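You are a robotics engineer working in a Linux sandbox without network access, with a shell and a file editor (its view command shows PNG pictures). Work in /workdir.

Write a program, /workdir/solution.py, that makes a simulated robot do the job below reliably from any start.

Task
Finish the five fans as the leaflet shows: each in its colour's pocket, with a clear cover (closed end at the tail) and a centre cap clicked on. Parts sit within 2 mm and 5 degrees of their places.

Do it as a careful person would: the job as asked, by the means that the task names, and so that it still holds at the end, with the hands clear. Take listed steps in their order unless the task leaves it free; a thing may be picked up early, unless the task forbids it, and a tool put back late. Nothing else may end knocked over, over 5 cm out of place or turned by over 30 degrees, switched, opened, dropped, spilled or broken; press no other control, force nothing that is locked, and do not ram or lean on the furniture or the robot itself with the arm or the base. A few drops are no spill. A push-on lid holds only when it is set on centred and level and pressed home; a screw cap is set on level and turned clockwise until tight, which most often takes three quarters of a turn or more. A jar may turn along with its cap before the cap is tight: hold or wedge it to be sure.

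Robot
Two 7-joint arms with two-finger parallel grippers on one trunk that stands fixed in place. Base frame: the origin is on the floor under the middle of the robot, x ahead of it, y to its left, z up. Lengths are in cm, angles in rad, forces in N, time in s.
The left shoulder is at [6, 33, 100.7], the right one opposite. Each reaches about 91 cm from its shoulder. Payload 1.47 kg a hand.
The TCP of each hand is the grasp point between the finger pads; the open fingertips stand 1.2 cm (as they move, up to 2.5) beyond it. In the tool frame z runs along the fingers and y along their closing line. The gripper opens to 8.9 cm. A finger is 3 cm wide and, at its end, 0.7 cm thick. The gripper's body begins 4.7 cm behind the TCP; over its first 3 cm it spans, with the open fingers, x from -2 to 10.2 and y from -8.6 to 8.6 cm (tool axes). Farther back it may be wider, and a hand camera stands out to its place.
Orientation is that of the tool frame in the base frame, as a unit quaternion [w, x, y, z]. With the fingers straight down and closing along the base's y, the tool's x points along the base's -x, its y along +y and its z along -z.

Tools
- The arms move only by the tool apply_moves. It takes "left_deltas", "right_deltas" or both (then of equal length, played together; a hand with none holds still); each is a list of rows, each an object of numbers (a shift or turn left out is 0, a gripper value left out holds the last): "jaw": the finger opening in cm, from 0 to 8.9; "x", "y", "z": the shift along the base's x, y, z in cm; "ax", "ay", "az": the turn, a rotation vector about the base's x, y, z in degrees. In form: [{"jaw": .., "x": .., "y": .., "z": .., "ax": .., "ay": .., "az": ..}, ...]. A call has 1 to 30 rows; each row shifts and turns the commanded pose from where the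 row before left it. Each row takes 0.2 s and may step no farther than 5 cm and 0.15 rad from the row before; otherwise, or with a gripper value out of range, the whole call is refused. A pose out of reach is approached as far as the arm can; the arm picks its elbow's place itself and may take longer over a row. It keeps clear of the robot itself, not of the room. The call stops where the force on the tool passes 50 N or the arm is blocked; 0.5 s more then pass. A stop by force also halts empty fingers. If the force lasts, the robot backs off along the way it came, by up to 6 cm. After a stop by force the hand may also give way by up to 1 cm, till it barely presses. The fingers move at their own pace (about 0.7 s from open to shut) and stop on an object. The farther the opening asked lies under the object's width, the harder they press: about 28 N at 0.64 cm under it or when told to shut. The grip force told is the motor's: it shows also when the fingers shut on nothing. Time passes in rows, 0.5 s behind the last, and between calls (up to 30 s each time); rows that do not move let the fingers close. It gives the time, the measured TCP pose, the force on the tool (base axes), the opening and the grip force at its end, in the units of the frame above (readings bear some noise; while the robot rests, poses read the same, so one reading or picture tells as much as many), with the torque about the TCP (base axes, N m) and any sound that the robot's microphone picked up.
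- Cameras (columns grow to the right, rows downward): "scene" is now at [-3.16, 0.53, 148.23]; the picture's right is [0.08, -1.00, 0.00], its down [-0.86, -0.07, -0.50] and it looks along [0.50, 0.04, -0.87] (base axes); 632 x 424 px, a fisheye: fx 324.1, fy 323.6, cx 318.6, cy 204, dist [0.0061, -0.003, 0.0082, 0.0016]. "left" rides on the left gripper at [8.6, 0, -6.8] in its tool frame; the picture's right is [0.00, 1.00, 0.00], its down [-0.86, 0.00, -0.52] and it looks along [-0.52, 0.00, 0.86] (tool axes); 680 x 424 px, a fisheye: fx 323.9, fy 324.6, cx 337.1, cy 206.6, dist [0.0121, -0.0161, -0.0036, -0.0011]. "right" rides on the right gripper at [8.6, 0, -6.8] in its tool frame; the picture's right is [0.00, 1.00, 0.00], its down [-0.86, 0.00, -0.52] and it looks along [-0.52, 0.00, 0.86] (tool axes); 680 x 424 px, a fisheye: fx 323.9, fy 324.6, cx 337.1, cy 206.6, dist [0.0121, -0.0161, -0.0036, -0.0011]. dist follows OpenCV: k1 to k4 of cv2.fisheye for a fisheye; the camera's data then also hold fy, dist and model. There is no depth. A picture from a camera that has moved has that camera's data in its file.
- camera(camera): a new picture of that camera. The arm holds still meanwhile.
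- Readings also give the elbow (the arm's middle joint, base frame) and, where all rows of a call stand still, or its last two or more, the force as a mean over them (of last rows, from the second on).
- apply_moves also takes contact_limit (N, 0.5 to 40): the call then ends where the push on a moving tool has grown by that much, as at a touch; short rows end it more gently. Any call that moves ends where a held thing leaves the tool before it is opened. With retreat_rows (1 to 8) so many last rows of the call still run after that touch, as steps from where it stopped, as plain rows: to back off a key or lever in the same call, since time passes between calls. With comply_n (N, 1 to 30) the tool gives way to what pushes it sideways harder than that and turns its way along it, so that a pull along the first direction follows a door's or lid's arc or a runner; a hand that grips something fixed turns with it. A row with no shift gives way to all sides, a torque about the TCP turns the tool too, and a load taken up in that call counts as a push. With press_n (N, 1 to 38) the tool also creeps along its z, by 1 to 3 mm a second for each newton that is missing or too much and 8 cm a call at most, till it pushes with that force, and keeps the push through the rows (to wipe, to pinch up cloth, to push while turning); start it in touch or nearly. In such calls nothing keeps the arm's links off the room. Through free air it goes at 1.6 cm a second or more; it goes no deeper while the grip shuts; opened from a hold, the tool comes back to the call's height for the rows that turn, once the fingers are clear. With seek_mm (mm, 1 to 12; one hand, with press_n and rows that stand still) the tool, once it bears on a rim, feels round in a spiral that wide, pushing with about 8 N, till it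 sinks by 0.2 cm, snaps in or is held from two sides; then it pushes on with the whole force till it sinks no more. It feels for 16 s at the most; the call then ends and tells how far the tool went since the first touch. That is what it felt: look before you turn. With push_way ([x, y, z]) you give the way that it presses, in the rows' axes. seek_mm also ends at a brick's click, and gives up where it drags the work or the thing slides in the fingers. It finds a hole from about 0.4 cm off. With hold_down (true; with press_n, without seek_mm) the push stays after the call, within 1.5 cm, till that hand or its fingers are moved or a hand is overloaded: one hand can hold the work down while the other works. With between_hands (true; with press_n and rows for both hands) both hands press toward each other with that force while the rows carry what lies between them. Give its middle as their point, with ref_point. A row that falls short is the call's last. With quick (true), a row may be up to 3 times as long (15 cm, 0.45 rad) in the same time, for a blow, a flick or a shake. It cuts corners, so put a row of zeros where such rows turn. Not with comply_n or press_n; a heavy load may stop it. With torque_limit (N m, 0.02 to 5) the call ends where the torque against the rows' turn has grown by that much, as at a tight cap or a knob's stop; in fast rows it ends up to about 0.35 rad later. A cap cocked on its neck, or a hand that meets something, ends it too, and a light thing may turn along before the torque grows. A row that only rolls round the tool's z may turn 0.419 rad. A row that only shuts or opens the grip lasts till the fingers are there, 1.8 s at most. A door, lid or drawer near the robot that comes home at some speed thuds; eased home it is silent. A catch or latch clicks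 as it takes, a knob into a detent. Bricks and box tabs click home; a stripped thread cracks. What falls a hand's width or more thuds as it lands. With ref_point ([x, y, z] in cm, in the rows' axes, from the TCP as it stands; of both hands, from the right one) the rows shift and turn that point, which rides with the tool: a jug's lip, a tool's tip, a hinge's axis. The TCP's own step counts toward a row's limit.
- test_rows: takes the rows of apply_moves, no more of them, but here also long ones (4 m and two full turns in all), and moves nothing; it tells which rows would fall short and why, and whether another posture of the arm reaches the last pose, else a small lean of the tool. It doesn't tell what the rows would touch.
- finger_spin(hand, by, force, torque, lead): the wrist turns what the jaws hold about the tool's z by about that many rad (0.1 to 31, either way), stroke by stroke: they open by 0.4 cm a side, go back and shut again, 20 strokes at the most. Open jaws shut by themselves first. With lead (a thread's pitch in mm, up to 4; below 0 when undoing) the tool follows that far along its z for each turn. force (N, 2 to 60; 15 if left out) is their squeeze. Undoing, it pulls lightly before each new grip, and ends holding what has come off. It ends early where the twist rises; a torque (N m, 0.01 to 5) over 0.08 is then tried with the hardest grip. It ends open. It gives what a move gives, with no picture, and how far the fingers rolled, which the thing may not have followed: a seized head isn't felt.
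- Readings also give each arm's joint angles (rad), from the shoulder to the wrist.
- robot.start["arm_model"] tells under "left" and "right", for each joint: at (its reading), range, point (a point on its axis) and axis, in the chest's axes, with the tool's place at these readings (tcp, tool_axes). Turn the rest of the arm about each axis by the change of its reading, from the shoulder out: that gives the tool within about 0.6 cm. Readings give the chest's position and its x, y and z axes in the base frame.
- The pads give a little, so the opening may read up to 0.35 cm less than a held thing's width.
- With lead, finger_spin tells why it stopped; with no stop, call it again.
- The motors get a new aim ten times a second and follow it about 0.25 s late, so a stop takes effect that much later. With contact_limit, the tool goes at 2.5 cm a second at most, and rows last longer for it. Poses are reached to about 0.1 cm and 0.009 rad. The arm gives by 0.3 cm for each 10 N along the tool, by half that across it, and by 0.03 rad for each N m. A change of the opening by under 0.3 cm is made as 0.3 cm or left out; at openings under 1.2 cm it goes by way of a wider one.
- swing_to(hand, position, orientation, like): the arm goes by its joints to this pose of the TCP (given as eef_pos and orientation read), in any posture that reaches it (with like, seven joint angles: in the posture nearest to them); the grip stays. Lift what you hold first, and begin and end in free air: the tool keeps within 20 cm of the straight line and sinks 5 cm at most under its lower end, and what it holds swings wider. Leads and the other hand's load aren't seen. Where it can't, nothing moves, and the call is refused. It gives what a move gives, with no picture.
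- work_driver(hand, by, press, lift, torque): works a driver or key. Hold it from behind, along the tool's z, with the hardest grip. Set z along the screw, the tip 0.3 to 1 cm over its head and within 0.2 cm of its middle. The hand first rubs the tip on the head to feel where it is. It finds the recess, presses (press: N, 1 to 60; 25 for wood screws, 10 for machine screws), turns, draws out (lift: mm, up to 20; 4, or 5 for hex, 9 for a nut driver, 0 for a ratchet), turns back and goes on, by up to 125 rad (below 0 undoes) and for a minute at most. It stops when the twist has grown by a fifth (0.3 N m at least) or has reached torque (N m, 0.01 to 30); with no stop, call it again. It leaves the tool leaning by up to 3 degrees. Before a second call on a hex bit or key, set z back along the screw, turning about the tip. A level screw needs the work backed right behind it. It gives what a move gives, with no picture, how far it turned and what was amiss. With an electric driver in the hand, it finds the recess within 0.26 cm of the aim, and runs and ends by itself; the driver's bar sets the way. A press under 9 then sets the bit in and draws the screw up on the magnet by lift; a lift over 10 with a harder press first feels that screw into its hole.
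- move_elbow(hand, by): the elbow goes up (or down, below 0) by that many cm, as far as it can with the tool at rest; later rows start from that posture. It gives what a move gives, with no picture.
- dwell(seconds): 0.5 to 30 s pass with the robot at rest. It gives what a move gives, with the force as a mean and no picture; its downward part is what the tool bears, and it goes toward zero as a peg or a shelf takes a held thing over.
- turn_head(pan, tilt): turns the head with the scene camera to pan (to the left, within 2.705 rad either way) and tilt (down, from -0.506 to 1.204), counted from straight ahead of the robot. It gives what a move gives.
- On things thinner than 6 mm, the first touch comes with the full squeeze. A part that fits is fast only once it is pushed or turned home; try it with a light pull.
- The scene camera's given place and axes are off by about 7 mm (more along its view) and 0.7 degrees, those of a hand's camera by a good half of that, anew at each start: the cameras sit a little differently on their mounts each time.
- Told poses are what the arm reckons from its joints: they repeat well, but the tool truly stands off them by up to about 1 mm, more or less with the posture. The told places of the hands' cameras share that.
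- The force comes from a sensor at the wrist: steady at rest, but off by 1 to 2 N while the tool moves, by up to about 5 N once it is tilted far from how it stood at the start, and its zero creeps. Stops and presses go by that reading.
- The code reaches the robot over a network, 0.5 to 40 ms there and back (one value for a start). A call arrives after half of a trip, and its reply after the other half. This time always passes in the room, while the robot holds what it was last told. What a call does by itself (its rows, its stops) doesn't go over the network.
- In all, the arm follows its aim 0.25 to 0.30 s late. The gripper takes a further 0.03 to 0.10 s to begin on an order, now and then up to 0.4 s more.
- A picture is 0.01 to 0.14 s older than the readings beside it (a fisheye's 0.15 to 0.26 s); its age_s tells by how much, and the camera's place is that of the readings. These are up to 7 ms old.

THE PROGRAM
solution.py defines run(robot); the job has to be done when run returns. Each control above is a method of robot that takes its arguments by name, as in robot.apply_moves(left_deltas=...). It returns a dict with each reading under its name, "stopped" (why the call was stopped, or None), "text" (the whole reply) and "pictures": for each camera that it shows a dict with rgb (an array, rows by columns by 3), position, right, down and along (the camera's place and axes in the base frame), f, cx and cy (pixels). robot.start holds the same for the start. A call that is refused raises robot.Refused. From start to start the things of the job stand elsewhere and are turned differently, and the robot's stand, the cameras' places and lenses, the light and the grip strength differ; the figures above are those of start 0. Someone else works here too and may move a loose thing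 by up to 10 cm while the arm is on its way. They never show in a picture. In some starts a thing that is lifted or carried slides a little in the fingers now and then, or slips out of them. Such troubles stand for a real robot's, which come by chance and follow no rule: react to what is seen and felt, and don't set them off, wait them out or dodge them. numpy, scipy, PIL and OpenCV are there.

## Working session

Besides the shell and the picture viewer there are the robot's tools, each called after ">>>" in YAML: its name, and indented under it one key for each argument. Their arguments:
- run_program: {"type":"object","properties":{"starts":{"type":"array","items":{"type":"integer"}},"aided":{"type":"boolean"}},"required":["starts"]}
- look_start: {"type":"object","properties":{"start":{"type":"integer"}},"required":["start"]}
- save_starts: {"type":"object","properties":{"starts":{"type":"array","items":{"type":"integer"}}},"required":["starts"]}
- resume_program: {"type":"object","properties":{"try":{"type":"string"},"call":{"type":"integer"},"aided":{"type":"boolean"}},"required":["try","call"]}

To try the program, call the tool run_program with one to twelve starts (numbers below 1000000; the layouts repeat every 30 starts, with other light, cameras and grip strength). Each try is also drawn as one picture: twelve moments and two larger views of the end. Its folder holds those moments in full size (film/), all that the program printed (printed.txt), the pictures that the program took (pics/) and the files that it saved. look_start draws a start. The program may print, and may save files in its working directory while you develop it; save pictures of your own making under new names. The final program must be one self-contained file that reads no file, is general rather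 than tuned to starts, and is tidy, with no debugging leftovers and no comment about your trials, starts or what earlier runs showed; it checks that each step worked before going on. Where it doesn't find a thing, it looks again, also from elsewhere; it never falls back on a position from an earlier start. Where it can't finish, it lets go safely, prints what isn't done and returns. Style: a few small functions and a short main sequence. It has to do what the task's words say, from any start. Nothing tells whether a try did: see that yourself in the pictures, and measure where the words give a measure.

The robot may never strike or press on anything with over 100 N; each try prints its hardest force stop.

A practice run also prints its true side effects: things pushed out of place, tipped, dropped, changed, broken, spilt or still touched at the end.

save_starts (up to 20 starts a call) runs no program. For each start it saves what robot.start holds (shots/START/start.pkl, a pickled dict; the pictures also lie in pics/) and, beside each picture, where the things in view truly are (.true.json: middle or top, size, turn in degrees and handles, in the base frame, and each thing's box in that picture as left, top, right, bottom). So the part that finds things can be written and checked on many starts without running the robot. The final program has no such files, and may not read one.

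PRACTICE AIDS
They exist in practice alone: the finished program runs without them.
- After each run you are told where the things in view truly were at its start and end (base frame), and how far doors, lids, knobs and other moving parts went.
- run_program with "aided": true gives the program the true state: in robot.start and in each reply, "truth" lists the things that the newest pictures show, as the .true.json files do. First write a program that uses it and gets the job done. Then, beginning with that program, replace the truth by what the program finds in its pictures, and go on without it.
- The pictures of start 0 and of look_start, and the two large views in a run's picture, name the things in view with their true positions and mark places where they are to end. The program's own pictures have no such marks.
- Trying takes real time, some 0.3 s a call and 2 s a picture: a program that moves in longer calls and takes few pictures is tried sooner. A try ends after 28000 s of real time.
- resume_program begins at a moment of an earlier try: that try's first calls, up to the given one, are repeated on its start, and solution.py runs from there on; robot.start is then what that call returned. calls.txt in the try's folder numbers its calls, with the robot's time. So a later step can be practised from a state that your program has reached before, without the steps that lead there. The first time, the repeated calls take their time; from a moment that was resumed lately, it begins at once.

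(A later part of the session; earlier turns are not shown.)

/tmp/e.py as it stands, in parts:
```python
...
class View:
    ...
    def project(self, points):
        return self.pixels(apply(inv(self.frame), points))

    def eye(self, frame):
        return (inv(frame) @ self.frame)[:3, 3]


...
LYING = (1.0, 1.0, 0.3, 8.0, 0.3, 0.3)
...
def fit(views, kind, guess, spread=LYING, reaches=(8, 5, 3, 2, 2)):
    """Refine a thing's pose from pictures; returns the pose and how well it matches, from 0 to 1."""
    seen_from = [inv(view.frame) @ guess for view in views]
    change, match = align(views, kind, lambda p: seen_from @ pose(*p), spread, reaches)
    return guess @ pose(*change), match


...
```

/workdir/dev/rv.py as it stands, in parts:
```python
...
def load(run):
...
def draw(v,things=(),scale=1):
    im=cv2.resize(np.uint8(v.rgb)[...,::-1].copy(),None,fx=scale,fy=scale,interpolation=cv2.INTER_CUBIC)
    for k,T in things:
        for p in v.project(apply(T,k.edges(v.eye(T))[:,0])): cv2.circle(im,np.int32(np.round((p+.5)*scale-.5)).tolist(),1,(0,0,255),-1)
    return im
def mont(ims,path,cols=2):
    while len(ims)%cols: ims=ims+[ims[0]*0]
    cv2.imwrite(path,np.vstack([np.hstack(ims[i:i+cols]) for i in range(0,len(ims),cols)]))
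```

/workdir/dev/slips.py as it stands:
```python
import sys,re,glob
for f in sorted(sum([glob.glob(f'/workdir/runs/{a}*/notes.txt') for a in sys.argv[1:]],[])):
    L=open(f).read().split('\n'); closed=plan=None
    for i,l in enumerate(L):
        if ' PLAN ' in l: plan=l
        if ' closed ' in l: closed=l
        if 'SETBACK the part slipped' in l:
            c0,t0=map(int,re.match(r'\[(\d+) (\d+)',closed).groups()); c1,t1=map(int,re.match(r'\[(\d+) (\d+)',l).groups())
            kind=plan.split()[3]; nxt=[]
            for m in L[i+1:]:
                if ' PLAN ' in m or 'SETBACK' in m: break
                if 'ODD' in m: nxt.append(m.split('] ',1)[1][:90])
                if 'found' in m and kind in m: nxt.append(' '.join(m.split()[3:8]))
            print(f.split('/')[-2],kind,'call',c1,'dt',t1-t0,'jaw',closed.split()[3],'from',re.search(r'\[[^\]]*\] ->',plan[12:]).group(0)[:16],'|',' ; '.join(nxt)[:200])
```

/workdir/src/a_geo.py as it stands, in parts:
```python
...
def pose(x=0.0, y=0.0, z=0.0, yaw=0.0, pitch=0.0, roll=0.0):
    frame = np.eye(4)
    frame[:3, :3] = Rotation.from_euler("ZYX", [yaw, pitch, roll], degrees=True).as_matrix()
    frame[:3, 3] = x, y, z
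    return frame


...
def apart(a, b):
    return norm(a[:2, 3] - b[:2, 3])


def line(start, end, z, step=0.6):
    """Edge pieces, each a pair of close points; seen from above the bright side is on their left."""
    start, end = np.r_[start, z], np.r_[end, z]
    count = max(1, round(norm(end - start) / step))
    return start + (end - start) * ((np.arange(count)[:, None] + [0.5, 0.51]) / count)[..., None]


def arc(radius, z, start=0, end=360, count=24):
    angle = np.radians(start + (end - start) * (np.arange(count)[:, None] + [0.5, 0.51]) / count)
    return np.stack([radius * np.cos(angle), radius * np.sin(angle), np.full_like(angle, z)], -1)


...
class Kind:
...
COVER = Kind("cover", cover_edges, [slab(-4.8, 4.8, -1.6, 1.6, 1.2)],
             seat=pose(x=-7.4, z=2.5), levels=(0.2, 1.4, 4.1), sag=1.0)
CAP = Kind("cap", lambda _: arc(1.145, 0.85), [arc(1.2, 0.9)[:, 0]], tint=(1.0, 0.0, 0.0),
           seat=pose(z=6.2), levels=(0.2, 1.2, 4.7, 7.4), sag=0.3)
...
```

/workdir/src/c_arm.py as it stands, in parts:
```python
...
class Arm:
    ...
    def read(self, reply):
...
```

```bash
cd /workdir && sed -n '/\[478 /,$p' runs/023_start37/notes.txt | cut -c1-170 | head -90; echo ======; sed -n '/\[6[0-9][0-9] /,$p' runs/023_start31/notes.txt | cut -c1-170 | head -70
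```

```text
[478 683] refit 0.91 cover [-0.05, 0.0, 0.05, 0.05, 0.0, 0.01] true [-0.01, 0.01, -0.06, -179.9]
[478 683] wall 1 0.78 [19.03, -0.32, 18.28] 186.92 374.30 546.53 0.52
[478 683] wall -1 0.76 [-21.53, -0.44, 22.12] 174.40 170.15 510.81 -0.01
[478 683] ends cover [72.29, -28.11, 74.46, 85.9, -0.16, -0.02] true [0.01, -0.01, -0.06, 0.1]
[478 683] PLAN cover 3 right [72.29, -28.11, 74.46, 85.9] -> [60.92, -5.48, 77.51, -0.04] [-0.39, 0.0, 2.99, 0.0, -10.0, -0.0]
[482 688] refit 0.86 cover [0.01, -0.04, -0.02, 0.0, -0.07, 0.0] true [0.0, 0.03, -0.04, 0.09]
[483 690] down -0.05
[485 691] refit 0.88 cover [0.0, -0.0, -0.01, 0.06, -0.1, 0.0] true [-0.0, 0.03, -0.03, 0.03]
[486 692] down -0.00
[487 693] closed 3.23 -0.01 0.00
[490 697]    >> swing_to stopped (right hand): the held thing left the tool; the commanded pose is now the measured one []
[490 697] SETBACK the part slipped out of the fingers
[502 710] ODD [('cover', [47.1, -27.1, 75.1], -171.0, 174)]
[502 710] found 0.87 cover [60.7, -13.48, 78.08, -178.9, 0.0, -0.0] true [-0.5, -15.47, -0.58, 178.9]
[502 710] found 0.85 cover [57.3, -9.49, 78.07, 90.29, 0.12, 0.01] true [11.47, -3.66, -0.55, -90.29]
[502 710] found 0.97 cap [47.09, -32.84, 74.03, 0.02, 0.0, 0.0] true [0.01, -0.06, -0.08]
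[508 719] refit 0.47 cover [0.32, -0.01, -0.63, -0.09, -0.0, 0.0] true [11.16, -3.63, 0.08, -90.2]
[508 719] SETBACK the cover is not where it should be
[519 731] found 1.00 cover [46.54, -27.36, 73.98, -84.46, -0.29, -1.97] true [-0.21, 0.56, 0.54, 3.47] tilt 174
[525 737] refit 0.64 cover [1.12, 0.44, 0.08, 3.07, -0.05, -0.01] true [-1.32, 0.19, 0.47, 0.4] tilt 174
[525 737] wall 1 0.70 [17.56, -1.77, 18.27] 128.53 635.39 406.49 1.82
[525 737] wall -1 0.83 [-19.96, 0.29, 18.3] 573.50 572.45 570.70 -0.03
[525 737] ends cover [47.09, -28.44, 74.04, 98.61, 0.23, 1.99] true [1.32, -0.19, 0.47, -179.6] tilt 174
[525 737] PLAN cover 3 right [47.09, -28.44, 74.04, 98.61] -> [60.92, -5.48, 77.51, -0.04] [-0.39, 0.0, 2.99, 0.0, -10.0, -0.0]
[529 743] refit 0.50 cover [-0.36, -0.34, -0.0, 0.71, 0.01, 0.0] true [1.68, 0.13, 0.47, 179.69] tilt 174
[530 745] down 0.06
[532 746] refit 0.62 cover [0.75, -0.02, 0.02, 0.33, -0.02, -0.0] true [0.93, 0.15, 0.45, 179.36] tilt 174
[533 747] down -0.03
[534 748] closed 3.23 -0.06 0.03
[542 758] ODD [('cover', [60.3, -5.4, 81.4], 90.0, 174)]
[542 758] refit 0.50 cover [-0.01, 0.15, -0.0, 0.08, 0.01, -0.03] true [0.87, -0.11, 0.37, -179.84] tilt 174
[542 758] refit 0.97 fan [0.03, -0.01, -0.07, -0.0, -0.0, 0.0] true [-0.04, -0.01, 0.06, 0.04]
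[544 761] lower [0, 0] 1.01 [-0.12, 0.07, 1.28, 0.22, 0.5, 0.34]
[547 764] lower [0.0, 0.1] 1.21 [0.09, 0.07, 1.46, -0.12, -0.3, 0.32]
[550 767] lower [0, 0] 1.08 [0.05, 0.02, 1.33, 0.24, 0.16, -0.01]
[553 770] lower [0.0, -0.1] 1.20 [0.2, -0.0, 1.44, 0.02, 0.16, -0.25]
[556 773] lower [0, 0] 1.12 [0.11, 0.01, 1.37, -0.57, 0.05, 0.18]
[559 776] lower [0.0, 0.2] 1.21 [0.24, 0.01, 1.45, 0.02, 0.16, -0.25]
[562 779] lower [0.0, -0.2] 1.18 [0.11, 0.05, 1.43, 0.44, -0.19, 0.46]
[565 782] lower [0.0, 0.3] 1.22 [0.19, -0.04, 1.46, -0.45, 0.27, -0.04]
[568 785] lower [0.0, -0.3] 1.04 [0.0, 0.07, 1.3, 0.13, -0.07, -0.01]
[569 785] SETBACK the cover does not go in
[586 807] ODD [('d fan', [63.0, -5.7, 79.1], -91.0, 13), ('cover', [43.2, -6.1, 74.6], 90.0, 180)]
[586 807] found 0.87 cover [43.18, -6.01, 74.24, 179.37, 0.11, 0.01] true [-0.02, 0.09, -0.24, 0.63] tilt 180
[592 814] refit 0.67 cover [1.14, 0.07, 0.01, 0.14, -0.01, 0.01] true [-1.16, 0.02, -0.26, 0.49] tilt 180
[592 814] wall 1 0.41 [12.32, -8.48, 18.33] 243.74 244.17 480.82 0.00
[592 814] wall -1 0.80 [-19.61, 0.27, 18.43] 452.75 452.80 453.10 0.00
[592 814] ends cover [42.04, -6.07, 74.25, -0.49, -0.1, -0.02] true [1.16, -0.02, -0.26, -179.51] tilt 180
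[592 814] PLAN cover 3 left [42.04, -6.07, 74.25, -0.49] -> [60.92, -5.48, 77.51, -0.04] [-0.39, 0.0, 2.99, 0.0, -10.0, -0.0]
[598 824] refit 0.26 cover [-0.0, -0.08, -0.0, -0.43, 0.0, 0.0] true [1.16, 0.07, -0.26, -179.08] tilt 180
[598 824] SETBACK the cover is not where it should be
[612 843] found 0.84 cover [43.17, -6.02, 74.23, 179.38, 0.12, 0.0] true [-0.03, 0.08, -0.23, 0.62] tilt 180
[618 849] refit 0.67 cover [1.09, 0.08, -0.02, 0.17, -0.01, 0.01] true [-1.12, 0.0, -0.21, 0.45] tilt 180
[618 849] wall 1 0.41 [12.34, -8.44, 18.31] 257.57 258.20 506.07 0.00
[618 849] wall -1 0.80 [-19.62, 0.25, 18.45] 457.62 457.00 457.84 -0.02
[618 849] ends cover [42.08, -6.09, 74.21, -0.45, -0.11, -0.01] true [1.12, -0.0, -0.21, -179.55] tilt 180
[618 849] PLAN cover 3 left [42.08, -6.09, 74.21, -0.45] -> [60.92, -5.48, 77.51, -0.04] [-0.39, 0.0, 2.99, 0.0, -10.0, -0.0]
[624 858] refit 0.26 cover [-0.0, -0.07, -0.0, -0.5, 0.0, 0.0] true [1.12, 0.07, -0.21, -179.06] tilt 180
[624 858] SETBACK the cover is not where it should be
[638 876] found 0.85 cover [43.2, -6.02, 74.21, 179.43, 0.11, 0.01] true [-0.01, 0.08, -0.21, 0.57] tilt 180
[644 883] refit 0.65 cover [1.08, 0.11, -0.04, 0.11, -0.02, 0.01] true [-1.09, -0.02, -0.17, 0.46] tilt 180
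[644 883] wall 1 0.41 [12.32, -8.48, 18.37] 242.74 244.35 474.04 0.01
[644 883] wall -1 0.80 [-19.55, 0.2, 18.51] 481.30 482.70 479.50 0.05
[644 883] ends cover [42.11, -6.12, 74.17, 179.54, 0.09, 0.01] true [-1.09, -0.02, -0.17, 0.46] tilt 180
[644 883] PLAN cover 3 right [42.11, -6.12, 74.17, 179.54] -> [60.92, -5.48, 77.51, -0.04] [-0.39, 0.0, 2.99, 0.0, -10.0, -0.0]
[648 890] refit 0.48 cover [-0.15, -0.04, 0.0, -0.11, 0.0, 0.0] true [-0.94, 0.02, -0.17, 0.58] tilt 180
[648 890] SETBACK the cover is not where it should be
[661 905] found 0.90 cover [43.22, -6.04, 74.24, -0.59, -1.37, -1.26] true [-0.03, -0.05, -0.24, -179.38] tilt 180
[667 912] refit 0.78 cover [0.17, -0.04, 0.01, 0.84, 0.01, 0.01] true [-0.2, -0.01, -0.25, 179.79] tilt 180
[667 912] wall 1 0.73 [18.28, -0.63, 18.46] 206.61 451.26 451.82 1.00
[667 912] wall -1 0.49 [-13.71, 8.63, 18.34] 257.04 488.92 510.51 0.91
[667 912] ends cover [43.39, -6.09, 74.26, -179.76, 1.34, 1.27] true [0.2, 0.01, -0.25, -0.21] tilt 180
[667 912] PLAN cover 3 right [43.39, -6.09, 74.26, -179.76] -> [60.92, -5.48, 77.51, -0.04] [-0.39, 0.0, 2.99, 0.0, -10.0, -0.0]
[671 918] refit 0.50 cover [0.27, 0.01, 0.0, -0.49, 0.0, -0.0] true [-0.08, -0.0, -0.26, 0.28] tilt 180
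[672 921] down -0.02
[674 922] refit 0.50 cover [0.06, -0.16, 0.01, -0.57, 0.0, 0.0] true [-0.14, 0.16, -0.26, 0.84] tilt 180
[675 922] down -0.01
[676 924] closed 3.23 0.05 0.01
[684 934] ODD [('d fan', [63.0, -5.7, 79.1], -91.0, 13), ('cover', [59.2, -5.5, 80.8], -90.0, 178)]
[684 934] refit 0.50 cover [-0.01, 0.06, 0.01, 0.13, 0.02, -0.01] true [-0.23, -0.06, -0.26, -0.35] tilt 178
[684 934] refit 0.19 fan [0.09, 0.01, -0.01, 0.0, 0.0, -0.0] true [-0.71, -0.31, 0.7, -0.96] tilt 13
[684 934] SETBACK the fan is not where it should be
[699 955] found 0.80 cover [42.16, -5.98, 74.25, 0.23, 0.03, -0.01] 
[705 961] refit 0.70 cover [-0.23, -0.04, 0.05, 0.17, -0.02, 0.0] 
[705 961] wall 1 0.75 [18.67, -0.27, 18.39] 193.89 348.45 449.72 0.60
[705 961] wall -1 0.46 [-13.09, 8.87, 18.2] 231.62 436.17 462.73 0.89
[705 961] ends cover [41.93, -6.02, 74.3, 0.4, 0.01, -0.0] 
[705 961] PLAN cover 3 left [41.93, -6.02, 74.3, 0.4] -> [60.92, -5.48, 77.51, -0.04] [-0.39, 0.0, 2.99, 0.0, -10.0, -0.0]
[712 973] refit 0.52 cover [0.35, -0.08, 0.01, -0.51, 0.01, -0.0] 
[713 975] down -0.04
======
[604 813] refit 1.00 cap [-0.0, -0.01, -0.01, -0.0, -0.0, 0.0] true [0.02, 0.01, -0.03]
[605 815] down -0.02
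[607 816] refit 0.75 cap [-0.0, 0.0, -0.01, -0.0, -0.0, 0.0] true [0.02, 0.0, -0.01]
[608 817] down -0.06
[609 818] closed 2.39 0.01 0.06
[615 825]    >> unlike [0.68, 0.65, -0.06, 1.47, -0.08, 0.88, 0.68] [0.75, 0.48, -0.04, 1.81, -0.16, 0.72, 0.84]
[615 825]    >> swing_to stopped (right hand): the held thing left the tool; the commanded pose is now the measured one []
[615 825] SETBACK the part slipped out of the fingers
[629 842] found 0.92 cap [43.53, 4.19, 74.07, 0.15, 0.03, 0.0] 
[629 842] found 0.79 cap [68.99, -4.2, 74.42, 0.04, -7.26, -1.47] 
[629 842] PLAN cap 3 right [43.53, 4.19, 74.07, 0.15] -> [63.25, 4.52, 81.2, -0.12] [-0.34, 0.0, 2.97, 0.0, -10.0, -0.0]
[636 853] refit 0.50 cap [0.08, 0.18, 0.01, 0.0, 0.0, -0.0] 
[637 855] down -0.04
[639 856] refit 0.38 cap [0.0, 0.02, 0.01, 0.0, -0.0, 0.0] 
[639 856] SETBACK the cap is not where it should be
[653 874] PLAN cap 3 left [68.99, -4.2, 74.42, 0.04] -> [63.25, 4.52, 81.2, -0.12] [0.0, 0.0, 2.75, 0.0, 0.0, -0.0]
[658 880] refit 0.12 cap [0.62, 0.1, -0.01, -0.0, -0.0, 0.0] 
[658 880] SETBACK the cap is not where it should be
[694 924] found 0.93 cap [63.31, -3.15, 80.5, 0.04, -0.01, -0.01] 
[694 924] SETBACK no hand can fetch the cap at [63. -3.]
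[705 940] found 0.88 cap [43.52, 4.41, 74.1, 0.07, 5.15, 1.3] 
[705 940] PLAN cap 3 right [43.52, 4.41, 74.1, 0.07] -> [63.25, 4.52, 81.2, -0.12] [-0.34, 0.0, 2.97, 0.0, -10.0, -0.0]
[709 945] refit 0.75 cap [-0.02, -0.0, 0.02, 0.0, 0.01, -0.0] 
[710 947] down -0.04
[712 948] refit 0.67 cap [0.03, -0.01, 0.01, 0.0, -0.0, -0.0] 
[713 949] down -0.00
[714 950] closed 2.32 -0.00 0.00
[719 954] ODD [('e cap', [60.7, 4.5, 83.7], -142.0, 175)]
[719 954] refit 0.86 fan [0.01, 0.08, -0.07, 0.0, -0.0, -0.0] true [0.14, -0.1, 0.08, 0.12]
[722 959] lower [0, 0] 0.65 [0.19, -0.0, 0.8, -0.0, -0.1, 0.13]
[725 962] lower [0.3, 0.0] 0.69 [0.17, -0.05, 0.84, -0.0, 0.35, 0.13]
[728 966] lower [0.15, 0.26] 0.66 [0.22, 0.04, 0.8, 0.01, 0.35, 0.01]
[731 969] lower [-0.15, 0.26] 0.64 [0.13, -0.0, 0.8, 0.01, -0.1, 0.01]
[734 973] lower [-0.3, 0.0] 0.62 [0.16, 0.03, 0.77, 0.01, -0.1, 0.01]
[737 977] lower [-0.15, -0.26] 0.65 [0.17, -0.03, 0.8, 0.01, -0.1, 0.01]
[740 980] lower [0.15, -0.26] 0.66 [0.17, 0.05, 0.81, 0.01, 0.35, 0.01]
[741 981] SETBACK the cap does not go in
[761 1006] found 1.00 cap [61.86, -3.1, 81.41, -0.01, 0.0, -0.0] 
[761 1006] found 0.78 cap [61.36, 4.21, 81.81, -0.01, 0.01, 0.0] 
[761 1006] PLAN cap 3 left [61.36, 4.21, 81.81, -0.01] -> [63.25, 4.52, 81.2, -0.12] [-0.34, 0.0, 2.97, 0.0, -10.0, -0.0]
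[765 1012] refit 0.21 cap [-0.45, 0.17, 0.0, 0.0, -0.0, 0.0] 
[765 1012] SETBACK the cap is not where it should be
[765 1012] by way of home [0.55, 0.48, -0.06, 1.69, -0.08, 0.82, 0.56]
[778 1029] found 0.83 cap [42.33, 3.9, 74.2, 0.11, 0.03, 0.02] 
[778 1029] PLAN cap 3 right [42.33, 3.9, 74.2, 0.11] -> [63.25, 4.52, 81.2, -0.12] [-0.34, 0.0, 2.97, 0.0, -10.0, -0.0]
[785 1041] refit 0.50 cap [0.02, 0.18, 0.02, 0.0, 0.01, -0.0] 
[786 1043] down -0.02
[788 1044] refit 0.46 cap [0.05, 0.02, 0.03, 0.0, 0.02, -0.0] 
[788 1044] SETBACK the cap is not where it should be
[802 1062] found 0.90 cap [42.22, 3.91, 74.04, 0.15, 0.0, 0.01] 
[802 1062] PLAN cap 3 right [42.22, 3.91, 74.04, 0.15] -> [63.25, 4.52, 81.2, -0.12] [-0.34, 0.0, 2.97, 0.0, -10.0, -0.0]
[809 1073] refit 0.46 cap [0.09, 0.17, 0.01, 0.0, 0.0, -0.0] 
[809 1073] SETBACK the cap is not where it should be
[823 1090] found 0.79 cap [42.21, 3.92, 74.05, 0.13, 0.0, -0.0] 
[823 1090] PLAN cap 3 right [42.21, 3.92, 74.05, 0.13] -> [63.25, 4.52, 81.2, -0.12] [-0.34, 0.0, 2.97, 0.0, -10.0, -0.0]
[830 1101] refit 0.46 cap [0.12, 0.18, 0.01, 0.0, 0.0, -0.0] 
[830 1101] SETBACK the cap is not where it should be
[835 1108] cpu 34.41 wall 1072.56
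```

```bash
cd /workdir && sed -n '/\[6[2-9][0-9] /,$p' runs/023_start40/notes.txt | cut -c1-170 | head -70; python3 dev/slips.py 023 021 019
```

```text
[621 831]    >> swing_to stopped (right hand): the held thing left the tool; the commanded pose is now the measured one []
[621 831] SETBACK the part slipped out of the fingers
[633 843] found 1.00 cap [56.96, -31.55, 74.36, -0.03, -0.0, 0.01] true [0.04, 0.05, -0.01]
[633 843] PLAN cap 3 right [56.96, -31.55, 74.36, -0.03] -> [68.28, -10.62, 81.18, 0.03] [-0.34, 0.0, 2.97, 0.0, -10.0, -0.0]
[637 849] refit 0.83 cap [-0.06, -0.08, -0.01, -0.0, -0.01, -0.0] true [0.1, 0.13, -0.0]
[638 851] down -0.05
[640 852] refit 0.92 cap [-0.04, 0.02, -0.03, -0.0, -0.01, 0.0] true [0.14, 0.12, 0.02]
[641 853] down -0.02
[642 854] closed 2.36 0.02 0.02
[646 860]    >> swing_to stopped (right hand): the held thing left the tool; the commanded pose is now the measured one []
[646 860] SETBACK the part slipped out of the fingers
[658 873] ODD [('e cap', [50.3, -7.4, 74.5], 162.0, 180)]
[658 873] found 1.00 cap [69.89, -18.48, 78.93, 0.02, -3.62, -1.09] true [-1.33, 15.53, 2.71]
[658 873] found 1.00 cap [69.86, -10.72, 78.94, 0.03, -3.73, -0.73] true [-1.3, 7.79, 2.5]
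[658 873] SETBACK no hand can fetch the cap at [ 70. -11.]
[667 886] found 0.83 cap [50.22, -7.53, 74.06, 0.08, 5.28, -0.51] true [0.08, 0.13, 0.0] tilt 180
[667 886] PLAN cap 3 right [50.22, -7.53, 74.06, 0.08] -> [68.28, -10.62, 81.18, 0.03] [-0.34, 0.0, 2.97, 0.0, -10.0, -0.0]
[671 890] refit 0.83 cap [-0.04, -0.02, 0.01, 0.0, 0.0, -0.0] true [0.12, 0.15, -0.01] tilt 180
[672 892] down 0.09
[674 893] refit 0.79 cap [0.04, 0.02, 0.01, 0.0, -0.01, 0.0] true [0.08, 0.13, -0.02] tilt 180
[675 893] down -0.04
[676 894] closed 2.40 -0.00 0.04
[681 900] ODD [('e cap', [65.7, -10.5, 83.7], 162.0, 174)]
[681 900] refit 0.80 fan [0.03, -0.06, -0.08, 0.0, -0.0, 0.0] true [0.09, 0.17, 0.1, -0.03]
[684 904] lower [0, 0] 0.74 [0.18, 0.06, 0.89, -0.02, 0.36, -0.12]
[687 907] lower [0.3, 0.0] 0.73 [0.18, -0.05, 0.88, -0.06, -0.21, 0.34]
[690 911] lower [0.15, 0.26] 0.73 [0.15, -0.02, 0.88, -0.02, 0.24, -0.12]
[693 914] lower [-0.15, 0.26] 0.69 [0.13, 0.02, 0.85, -0.02, -0.21, -0.12]
[696 918] lower [-0.3, 0.0] 0.68 [0.11, 0.06, 0.84, -0.03, 0.24, -0.0]
[699 922] lower [-0.15, -0.26] 0.68 [0.19, -0.02, 0.82, -0.04, 0.13, 0.11]
[702 925] lower [0.15, -0.26] 0.73 [0.13, -0.02, 0.89, -0.04, 0.13, 0.11]
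[703 926] SETBACK the cap does not go in
[720 946] found 1.00 cap [67.05, -10.28, 81.39, -0.02, 0.0, 0.0] 
[720 946] found 1.00 cap [67.02, -17.47, 81.4, -0.01, -0.0, 0.0] 
[720 946] PLAN cap 4 right [67.02, -17.47, 81.4, -0.01] -> [68.28, -18.12, 81.18, 0.03] [-0.34, 0.0, 2.97, 0.0, -10.0, -0.0]
[724 953] refit 0.29 cap [-0.07, -0.08, 0.0, 0.0, 0.0, 0.0] true [1.44, 14.65, -0.16]
[724 953] SETBACK the cap is not where it should be
[726 955] by way of home [0.29, 0.49, -0.03, 1.69, -0.04, 0.8, 0.29]
[796 1038] found 1.00 cap [83.2, -45.19, 74.0, -0.04, 0.01, 0.0] 
[796 1038] PLAN cap 3 right [83.2, -45.19, 74.0, -10.04] -> [68.28, -10.62, 81.18, 20.03] [-0.06, 0.0, 3.11, -0.0, -20.0, -0.0]
[800 1043] refit 0.88 cap [-0.04, -0.05, -0.01, -0.0, -0.0, 0.0] 
[801 1046] down -0.05
[803 1046] refit 0.79 cap [0.01, 0.0, -0.01, -0.0, -0.0, 0.0] 
[804 1047] down 0.01
[805 1048] closed 2.40 0.02 -0.01
[813 1058] refit 0.98 fan [0.03, -0.04, -0.08, 0.0, -0.0, 0.0] 
[816 1063] lower [0, 0] 0.06 [0.1, 0.03, 0.21, -0.31, -0.17, 0.25]
[817 1065] press 15 False [68.29, -10.63, 84.41]
[822 1072] touch [-0.06, -0.02, 0.1, 0.11, 0.12, -0.04]
[823 1074]    >> apply_moves None ['heard: snap']
[823 1074] press 22 True [68.97, -10.42, 84.9]
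[824 1075] PLACED cap 3
[863 1116] found 0.81 cap [63.36, 52.34, 82.28, 0.03, -1.96, 2.74] 
[863 1116] PLAN cap 4 left [63.36, 52.34, 82.28, 15.03] -> [68.28, -18.12, 81.18, -39.97] [-0.26, 0.0, 3.16, 0.0, -30.0, -0.0]
[867 1122] refit 0.08 cap [0.02, 0.45, 0.0, 0.0, -0.0, -0.0] 
[867 1122] SETBACK the cap is not where it should be
[916 1175] found 0.86 cap [63.33, 52.36, 82.24, 0.12, -1.66, 3.45] 
[916 1175] PLAN cap 4 left [63.33, 52.36, 82.24, 15.11] -> [68.28, -18.12, 81.18, -39.97] [-0.26, 0.0, 3.16, 0.0, -30.0, -0.0]
[920 1181] refit 0.17 cap [-0.18, 0.1, 0.0, 0.0, -0.0, 0.0] 
[920 1181] SETBACK the cap is not where it should be
[950 1213] found 0.97 cap [68.34, -18.12, 80.37, -0.34, -0.28, -3.98] 
[950 1213] SETBACK no hand can fetch the cap at [ 68. -18.]
[952 1217] cpu 53.54 wall 1167.98
019_start7 cover call 590 dt 1 jaw 3.25 from [47.35, 25.96, 7 | ODD [('cover', [52.4, 22.7, 75.1], -92.0, 19)] ; 0.88 cover [52.51, 22.49, 74.56,
021_start31 cover call 465 dt 1 jaw 3.51 from [80.55, -18.58,  | 0.89 cover [79.94, -18.19, 74.36,
021_start41 fan call 105 dt 2 jaw 2.69 from [54.83, 27.63, 7 | 0.88 fan [56.11, 25.29, 73.98,
021_start56 cover call 287 dt 6 jaw 3.24 from [52.39, -39.51,  | 0.99 cover [41.42, -18.73, 74.01,
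021_start56 cover call 317 dt 3 jaw 3.24 from [41.46, -18.75,  | 0.98 cover [40.77, -1.16, 74.0,
023_start31 cover call 410 dt 1 jaw 3.33 from [80.56, -18.51,  | 0.90 cover [80.07, -18.2, 74.42,
023_start31 cap call 615 dt 7 jaw 2.39 from [74.9, -26.89, 7 | 0.92 cap [43.53, 4.19, 74.07, ; 0.79 cap [68.99, -4.2, 74.42,
023_start37 fan call 93 dt 7 jaw 2.67 from [55.1, 49.6, 74. | 0.85 fan [48.5, 2.98, 74.05,
023_start37 cover call 490 dt 4 jaw 3.23 from [72.29, -28.11,  | ODD [('cover', [47.1, -27.1, 75.1], -171.0, 174)] ; 0.87 cover [60.7, -13.48, 78.08, ; 0.85 cover [57.3, -9.49, 78.07,
023_start40 fan call 204 dt 12 jaw 2.68 from [86.12, 23.37, 7 | ODD [('d fan', [62.2, -2.5, 79.1], -94.0, 14)] ; 0.93 fan [66.61, -3.77, 75.51,
023_start40 cap call 597 dt 3 jaw 2.40 from [69.4, -42.84, 7 | 1.00 cap [60.55, -31.43, 74.4,
023_start40 cap call 621 dt 3 jaw 2.40 from [60.55, -31.43,  | 1.00 cap [56.96, -31.55, 74.36,
023_start40 cap call 646 dt 6 jaw 2.36 from [56.96, -31.55,  | ODD [('e cap', [50.3, -7.4, 74.5], 162.0, 180)] ; 1.00 cap [69.89, -18.48, 78.93, ; 1.00 cap [69.86, -10.72, 78.94,
023_start41 fan call 117 dt 2 jaw 2.69 from [54.85, 27.6, 73 | 0.91 fan [54.48, 27.43, 73.98,
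023_start41 cover call 379 dt 9 jaw 3.23 from [74.64, -28.08,  | 0.98 cover [45.53, -6.6, 73.98,
023_start46 fan call 190 dt 4 jaw 2.67 from [76.34, 27.82, 7 | 0.90 fan [70.89, 28.31, 74.0,
023_start46 cover call 464 dt 3 jaw 3.25 from [42.13, -21.87,  | 0.99 cover [48.62, -18.69, 74.01,
023_start56 fan call 206 dt 2 jaw 5.21 from [87.39, 22.6, 73 | 0.91 fan [87.36, 21.59, 73.98,
023_start56 fan call 231 dt 1 jaw 5.13 from [87.36, 21.59, 7 | 0.94 fan [87.14, 20.9, 73.97,
023_start56 cap call 602 dt 7 jaw 2.35 from [63.7, -55.89, 7 | 1.00 cap [43.05, -34.55, 74.02,
```

```bash
cd /workdir && cat > dev/u1.py <<'E'
exec(open('dev/rv.py').read())
def crop(v,c,r=3.0,n=220):
    p=v.project(np.array([c]))[0]; d=norm(v.frame[:3,3]-c); h=324*r/d
    M=np.float32([[n/2/h,0,n/2-p[0]*n/2/h],[0,n/2/h,n/2-p[1]*n/2/h]])
    return cv2.warpAffine(np.uint8(v.rgb)[...,::-1].copy(),M,(n,n),flags=cv2.INTER_CUBIC)
ims=[]
V,F=load('023_start40')
for c in [c for c in V.calls if 659<=c<=674][:6]: ims.append(crop(V[c],np.array([50.3,-7.4,74.5]),2.5))
ims=(ims+[ims[0]*0]*6)[:6]
ims+=[crop(V[c],np.array([56.96,-31.55,74.9]),2.5) for c in V.calls if 622<=c<=641]; ims=(ims+[ims[0]*0]*6)[:12]
V,F=load('023_start37')
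ims+=[crop(V[c],np.array([43.2,-6.1,74.6]),6) for c in V.calls if 570<=c<=598]; ims=(ims+[ims[0]*0]*6)[:18]
ims+=[crop(V[c],np.array([42.2,9.9,74.6]),6) for c in V.calls if 385<=c<=416]; ims=(ims+[ims[0]*0]*6)[:24]
mont(ims,'v/u1.png',6)
E
timeout 200 python3 dev/u1.py
```

```text
(no output)
```

View /workdir/v/u1.png

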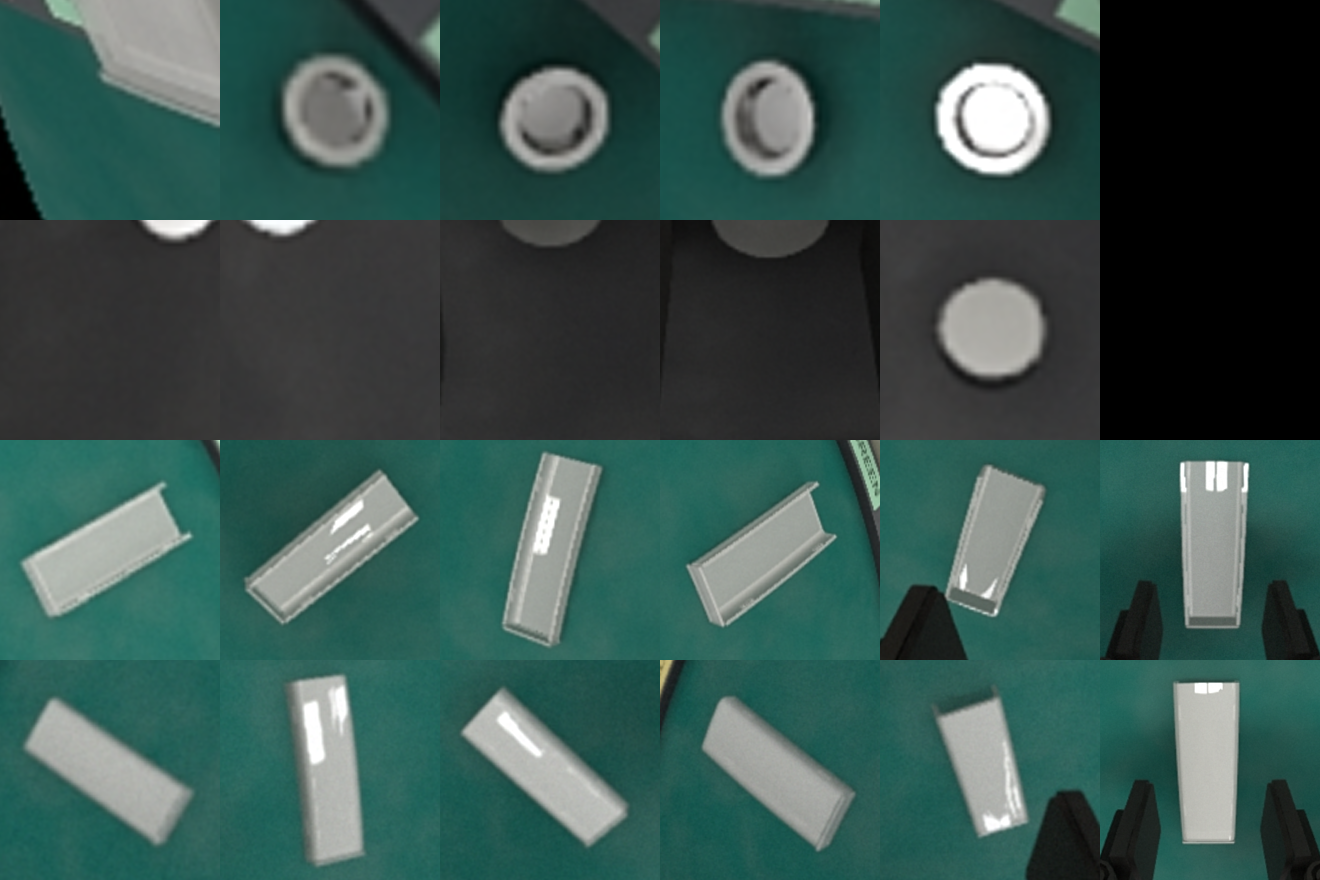

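```bash
cd /workdir && cat > dev/u2.py <<'E'
exec(open('dev/rv.py').read())
def trough_edges(eye):
    edges = [line((4.8, -1.1), (4.8, 1.1), 0.1, 0.25),
             line((-4.8, 1.1), (-4.8, -1.1), 0.1 if eye[0] < -4.8 else 1.2, 0.25)]
    for side in (1, -1):
        y, z = (1.55, 0.2) if side * eye[1] > 1.6 + 0.1 * eye[2] else (1.6, 1.2)
        edges.append(line((side * 4.5, side * y), (-side * 4.5, side * y), z, 0.75))
    return np.vstack(edges)
TR=Kind("cover",trough_edges,[])
HC=Kind("cap",lambda _: np.vstack([arc(1.19,0.9),arc(0.87,0.9,360,0)]),[],tint=(1,0,0))
for run in sys.argv[1:]:
    V,F=load(run); last=None
    for c,tag,k,T,g in F:
        if k=='fan' or not (tag.startswith('found') or tag=='ends') or T[2,3]>76: continue
        vs=[V[x] for x in V.calls if x<=c][-(2 if tag=='ends' else 3):]
        for v in vs: v.frame=v.fix@v.told@(inv(v.told)@v.frame) if not hasattr(v,'done') else v.frame; v.done=1
        tt=[(apart(P,T),t) for v in vs for kk,P,t in map(_tpose,v.truth) if kk and kk.name==k]
        tilt=min(tt,key=lambda r:r[0])[1]['tilt'] if tt and min(r[0] for r in tt)<2 else None
        res=[]
        for kind in ((COVER,TR) if k=='cover' else (CAP,HC)):
            r=[fit(vs,kind,T@pose(yaw=y),LYING) for y in ((0,180) if k=='cover' else (0,))]
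            P,m=max(r,key=lambda r:r[1]); res+=[m,P[2,3]]
        print(run,c,k,tag[:5],tilt,'up %.2f z%.2f  back %.2f z%.2f'%tuple(res),'diff %.2f'%(res[2]-res[0]),T[:2,3].round(1))
E
timeout 550 python3 dev/u2.py 023_start37 023_start40 023_start31 023_start54 023_start56 023_start41 023_start46 023_start52 > /tmp/u2.txt; awk '$5>90 && $5!="None"' /tmp/u2.txt; echo; for k in cover cap; do for t in found ends; do echo $k $t; grep " $k $t" /tmp/u2.txt | awk '$5<90 && $5!="None"' | sort -k13 -g -r | head -6; done; done; grep None /tmp/u2.txt | sort -k13 -g -r | head -20
```

```text
023_start37 519 cover found 174 up 0.90 z73.97  back 0.94 z73.99 diff 0.04 [ 46.5 -27.4]
023_start37 525 cover ends 174 up 0.52 z74.05  back 0.61 z74.47 diff 0.08 [ 47.1 -28.4]
023_start37 586 cover found 180 up 0.87 z74.24  back 1.00 z74.01 diff 0.13 [43.2 -6. ]
023_start37 592 cover ends 180 up 0.56 z74.36  back 0.71 z74.17 diff 0.15 [42.  -6.1]
023_start37 612 cover found 180 up 0.84 z74.23  back 1.00 z73.99 diff 0.16 [43.2 -6. ]
023_start37 618 cover ends 180 up 0.56 z74.32  back 0.69 z74.16 diff 0.13 [42.1 -6.1]
023_start37 638 cover found 180 up 0.87 z74.21  back 1.00 z73.97 diff 0.13 [43.2 -6. ]
023_start37 644 cover ends 180 up 0.55 z73.83  back 0.68 z74.16 diff 0.12 [42.1 -6.1]
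023_start37 661 cover found 180 up 0.90 z74.24  back 1.00 z74.00 diff 0.10 [43.2 -6. ]
023_start37 667 cover ends 180 up 0.77 z74.18  back 0.95 z74.02 diff 0.18 [43.4 -6.1]
023_start40 667 cap found 180 up 0.73 z74.17  back 0.94 z74.00 diff 0.21 [50.2 -7.5]

cover found
023_start56 63 cover found 0 up 0.62 z74.43  back 0.76 z74.74 diff 0.14 [ 52.4 -39.4]
023_start46 62 cover found 0 up 0.92 z74.51  back 0.96 z74.74 diff 0.05 [ 59.8 -33.3]
023_start56 63 cover found 0 up 0.00 z74.04  back 0.00 z74.04 diff 0.00 [ 40.9 -35.3]
023_start54 982 cover found 0 up 0.00 z74.46  back 0.00 z74.46 diff 0.00 [ 48.9 -25.3]
023_start54 982 cover found 0 up 0.00 z74.45  back 0.00 z74.45 diff 0.00 [ 73.3 -23.2]
023_start54 886 cover found 0 up 0.00 z74.46  back 0.00 z74.46 diff 0.00 [ 73.3 -23.1]
cover ends
023_start37 350 cover ends 0 up 0.77 z74.40  back 0.79 z74.31 diff 0.01 [ 60.3 -28.1]
023_start40 471 cover ends 0 up 0.00 z73.96  back 0.00 z73.96 diff 0.00 [ 42.3 -27. ]
023_start40 294 cover ends 0 up 0.00 z74.44  back 0.00 z74.44 diff 0.00 [ 54.2 -33.1]
023_start31 315 cover ends 0 up 0.80 z74.41  back 0.79 z74.30 diff -0.01 [ 68.6 -19. ]
023_start31 277 cover ends 0 up 0.81 z74.41  back 0.79 z74.31 diff -0.02 [ 62.6 -19.2]
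023_start40 409 cover ends 0 up 0.82 z74.64  back 0.79 z74.48 diff -0.03 [ 72.2 -33.2]
cap found
023_start56 63 cap found 0 up 0.00 z74.02  back 0.00 z74.02 diff 0.00 [ 39.1 -47.2]
023_start54 982 cap found 0 up 0.00 z74.45  back 0.00 z74.45 diff 0.00 [ 70.2 -31.2]
023_start54 982 cap found 0 up 0.00 z74.04  back 0.00 z74.04 diff 0.00 [ 83.3 -35.7]
023_start54 982 cap found 0 up 0.00 z74.04  back 0.00 z74.04 diff 0.00 [ 47.1 -38. ]
023_start54 886 cap found 0 up 0.00 z74.47  back 0.00 z74.47 diff 0.00 [ 70.2 -31.2]
023_start54 886 cap found 0 up 0.00 z74.07  back 0.00 z74.07 diff 0.00 [ 83.3 -35.7]
cap ends
023_start37 705 cover ends None up 0.75 z74.12  back 1.00 z74.02 diff 0.25 [41.9 -6. ]
023_start37 699 cover found None up 0.80 z74.25  back 1.00 z73.99 diff 0.20 [42.2 -6. ]
023_start31 823 cap found None up 0.78 z74.04  back 0.97 z73.97 diff 0.19 [42.2  3.9]
023_start31 778 cap found None up 0.85 z74.20  back 0.97 z74.05 diff 0.12 [42.3  3.9]
023_start31 802 cap found None up 0.88 z74.02  back 0.98 z73.93 diff 0.10 [42.2  3.9]
023_start31 629 cap found None up 0.93 z74.06  back 0.98 z73.98 diff 0.05 [43.5  4.2]
023_start54 308 cap found None up 0.00 z74.23  back 0.00 z74.23 diff 0.00 [ 95.3 -49.3]
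023_start40 796 cap found None up 0.00 z74.00  back 0.00 z74.00 diff 0.00 [ 83.2 -45.2]
023_start31 705 cap found None up 0.88 z74.09  back 0.86 z73.99 diff -0.03 [43.5  4.4]
023_start31 629 cap found None up 0.75 z74.47  back 0.69 z74.47 diff -0.06 [69.  -4.2]
023_start31 474 cover found None up 0.81 z74.90  back 0.67 z74.78 diff -0.14 [49.5  6.5]
```

```bash
cd /workdir && grep " cap found 0 " /tmp/u2.txt | grep -v "up 0.00" | sort -k13 -g -r | head -8; grep " cap found 0 " /tmp/u2.txt | grep -v "up 0.00" | wc -l;  grep " cover found 0 " /tmp/u2.txt | grep -v "up 0.00" | sort -k13 -g -r | head -12; grep " cover found 0 " /tmp/u2.txt | grep -v "up 0.00" | wc -l
cat > dev/u3.py <<'E'
exec(open('dev/rv.py').read())
V,F=load('023_start37')
print([c for c in V.calls if 340<c<360])
vs=[V[c] for c in V.calls if 342<c<=350]
T=[T for c,tag,k,T,g in F if c==350 and tag=='ends'][0]
ims=[]
for v in vs:
    im=draw(v,[(COVER,T)],3); p=np.int32(v.project(T[None,:3,3])[0]*3); ims.append(im[p[1]-250:p[1]+250,p[0]-300:p[0]+300])
mont(ims,'v/u3.png')
E
python3 dev/u3.py
```

```text
023_start54 223 cap found 0 up 0.71 z74.07  back 0.36 z73.99 diff -0.35 [ 47.1 -38. ]
023_start54 141 cap found 0 up 1.00 z74.02  back 0.61 z74.03 diff -0.39 [ 47.1 -38. ]
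023_start54 62 cap found 0 up 1.00 z74.45  back 0.57 z74.33 diff -0.43 [ 55.3 -31.2]
023_start54 62 cap found 0 up 1.00 z74.02  back 0.56 z74.02 diff -0.44 [ 47.1 -38. ]
023_start52 60 cap found 0 up 1.00 z74.43  back 0.53 z74.31 diff -0.47 [ 61.3 -38.3]
023_start37 502 cap found 0 up 0.97 z74.03  back 0.50 z73.95 diff -0.47 [ 47.1 -32.8]
023_start54 308 cap found 0 up 1.00 z73.96  back 0.52 z73.80 diff -0.48 [ 83.3 -35.7]
023_start54 141 cap found 0 up 1.00 z74.45  back 0.52 z74.29 diff -0.48 [ 70.2 -31.2]
40
023_start56 63 cover found 0 up 0.62 z74.43  back 0.76 z74.74 diff 0.14 [ 52.4 -39.4]
023_start46 62 cover found 0 up 0.92 z74.51  back 0.96 z74.74 diff 0.05 [ 59.8 -33.3]
023_start54 62 cover found 0 up 1.00 z74.56  back 1.00 z74.53 diff 0.00 [ 48.9 -25.3]
023_start54 402 cover found 0 up 0.92 z74.59  back 0.92 z74.55 diff 0.00 [ 48.9 -25.3]
023_start54 141 cover found 0 up 0.85 z74.53  back 0.85 z74.48 diff 0.00 [ 48.9 -25.3]
023_start37 60 cover found 0 up 1.00 z74.46  back 1.00 z74.50 diff 0.00 [ 60.3 -28.1]
023_start37 60 cover found 0 up 1.00 z74.01  back 1.00 z73.79 diff 0.00 [ 90.1 -31.4]
023_start54 223 cover found 0 up 0.67 z74.73  back 0.61 z74.67 diff -0.06 [ 48.9 -25.3]
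023_start52 60 cover found 0 up 1.00 z74.42  back 0.94 z74.16 diff -0.06 [ 66.9 -28.5]
023_start46 62 cover found 0 up 1.00 z74.45  back 0.94 z74.18 diff -0.06 [ 66.2 -28. ]
023_start31 63 cover found 0 up 0.84 z74.41  back 0.78 z74.15 diff -0.06 [ 80.6 -18.6]
023_start56 63 cover found 0 up 0.87 z74.40  back 0.79 z74.21 diff -0.08 [ 67.3 -38.1]
46
[347, 350, 354, 357]
```

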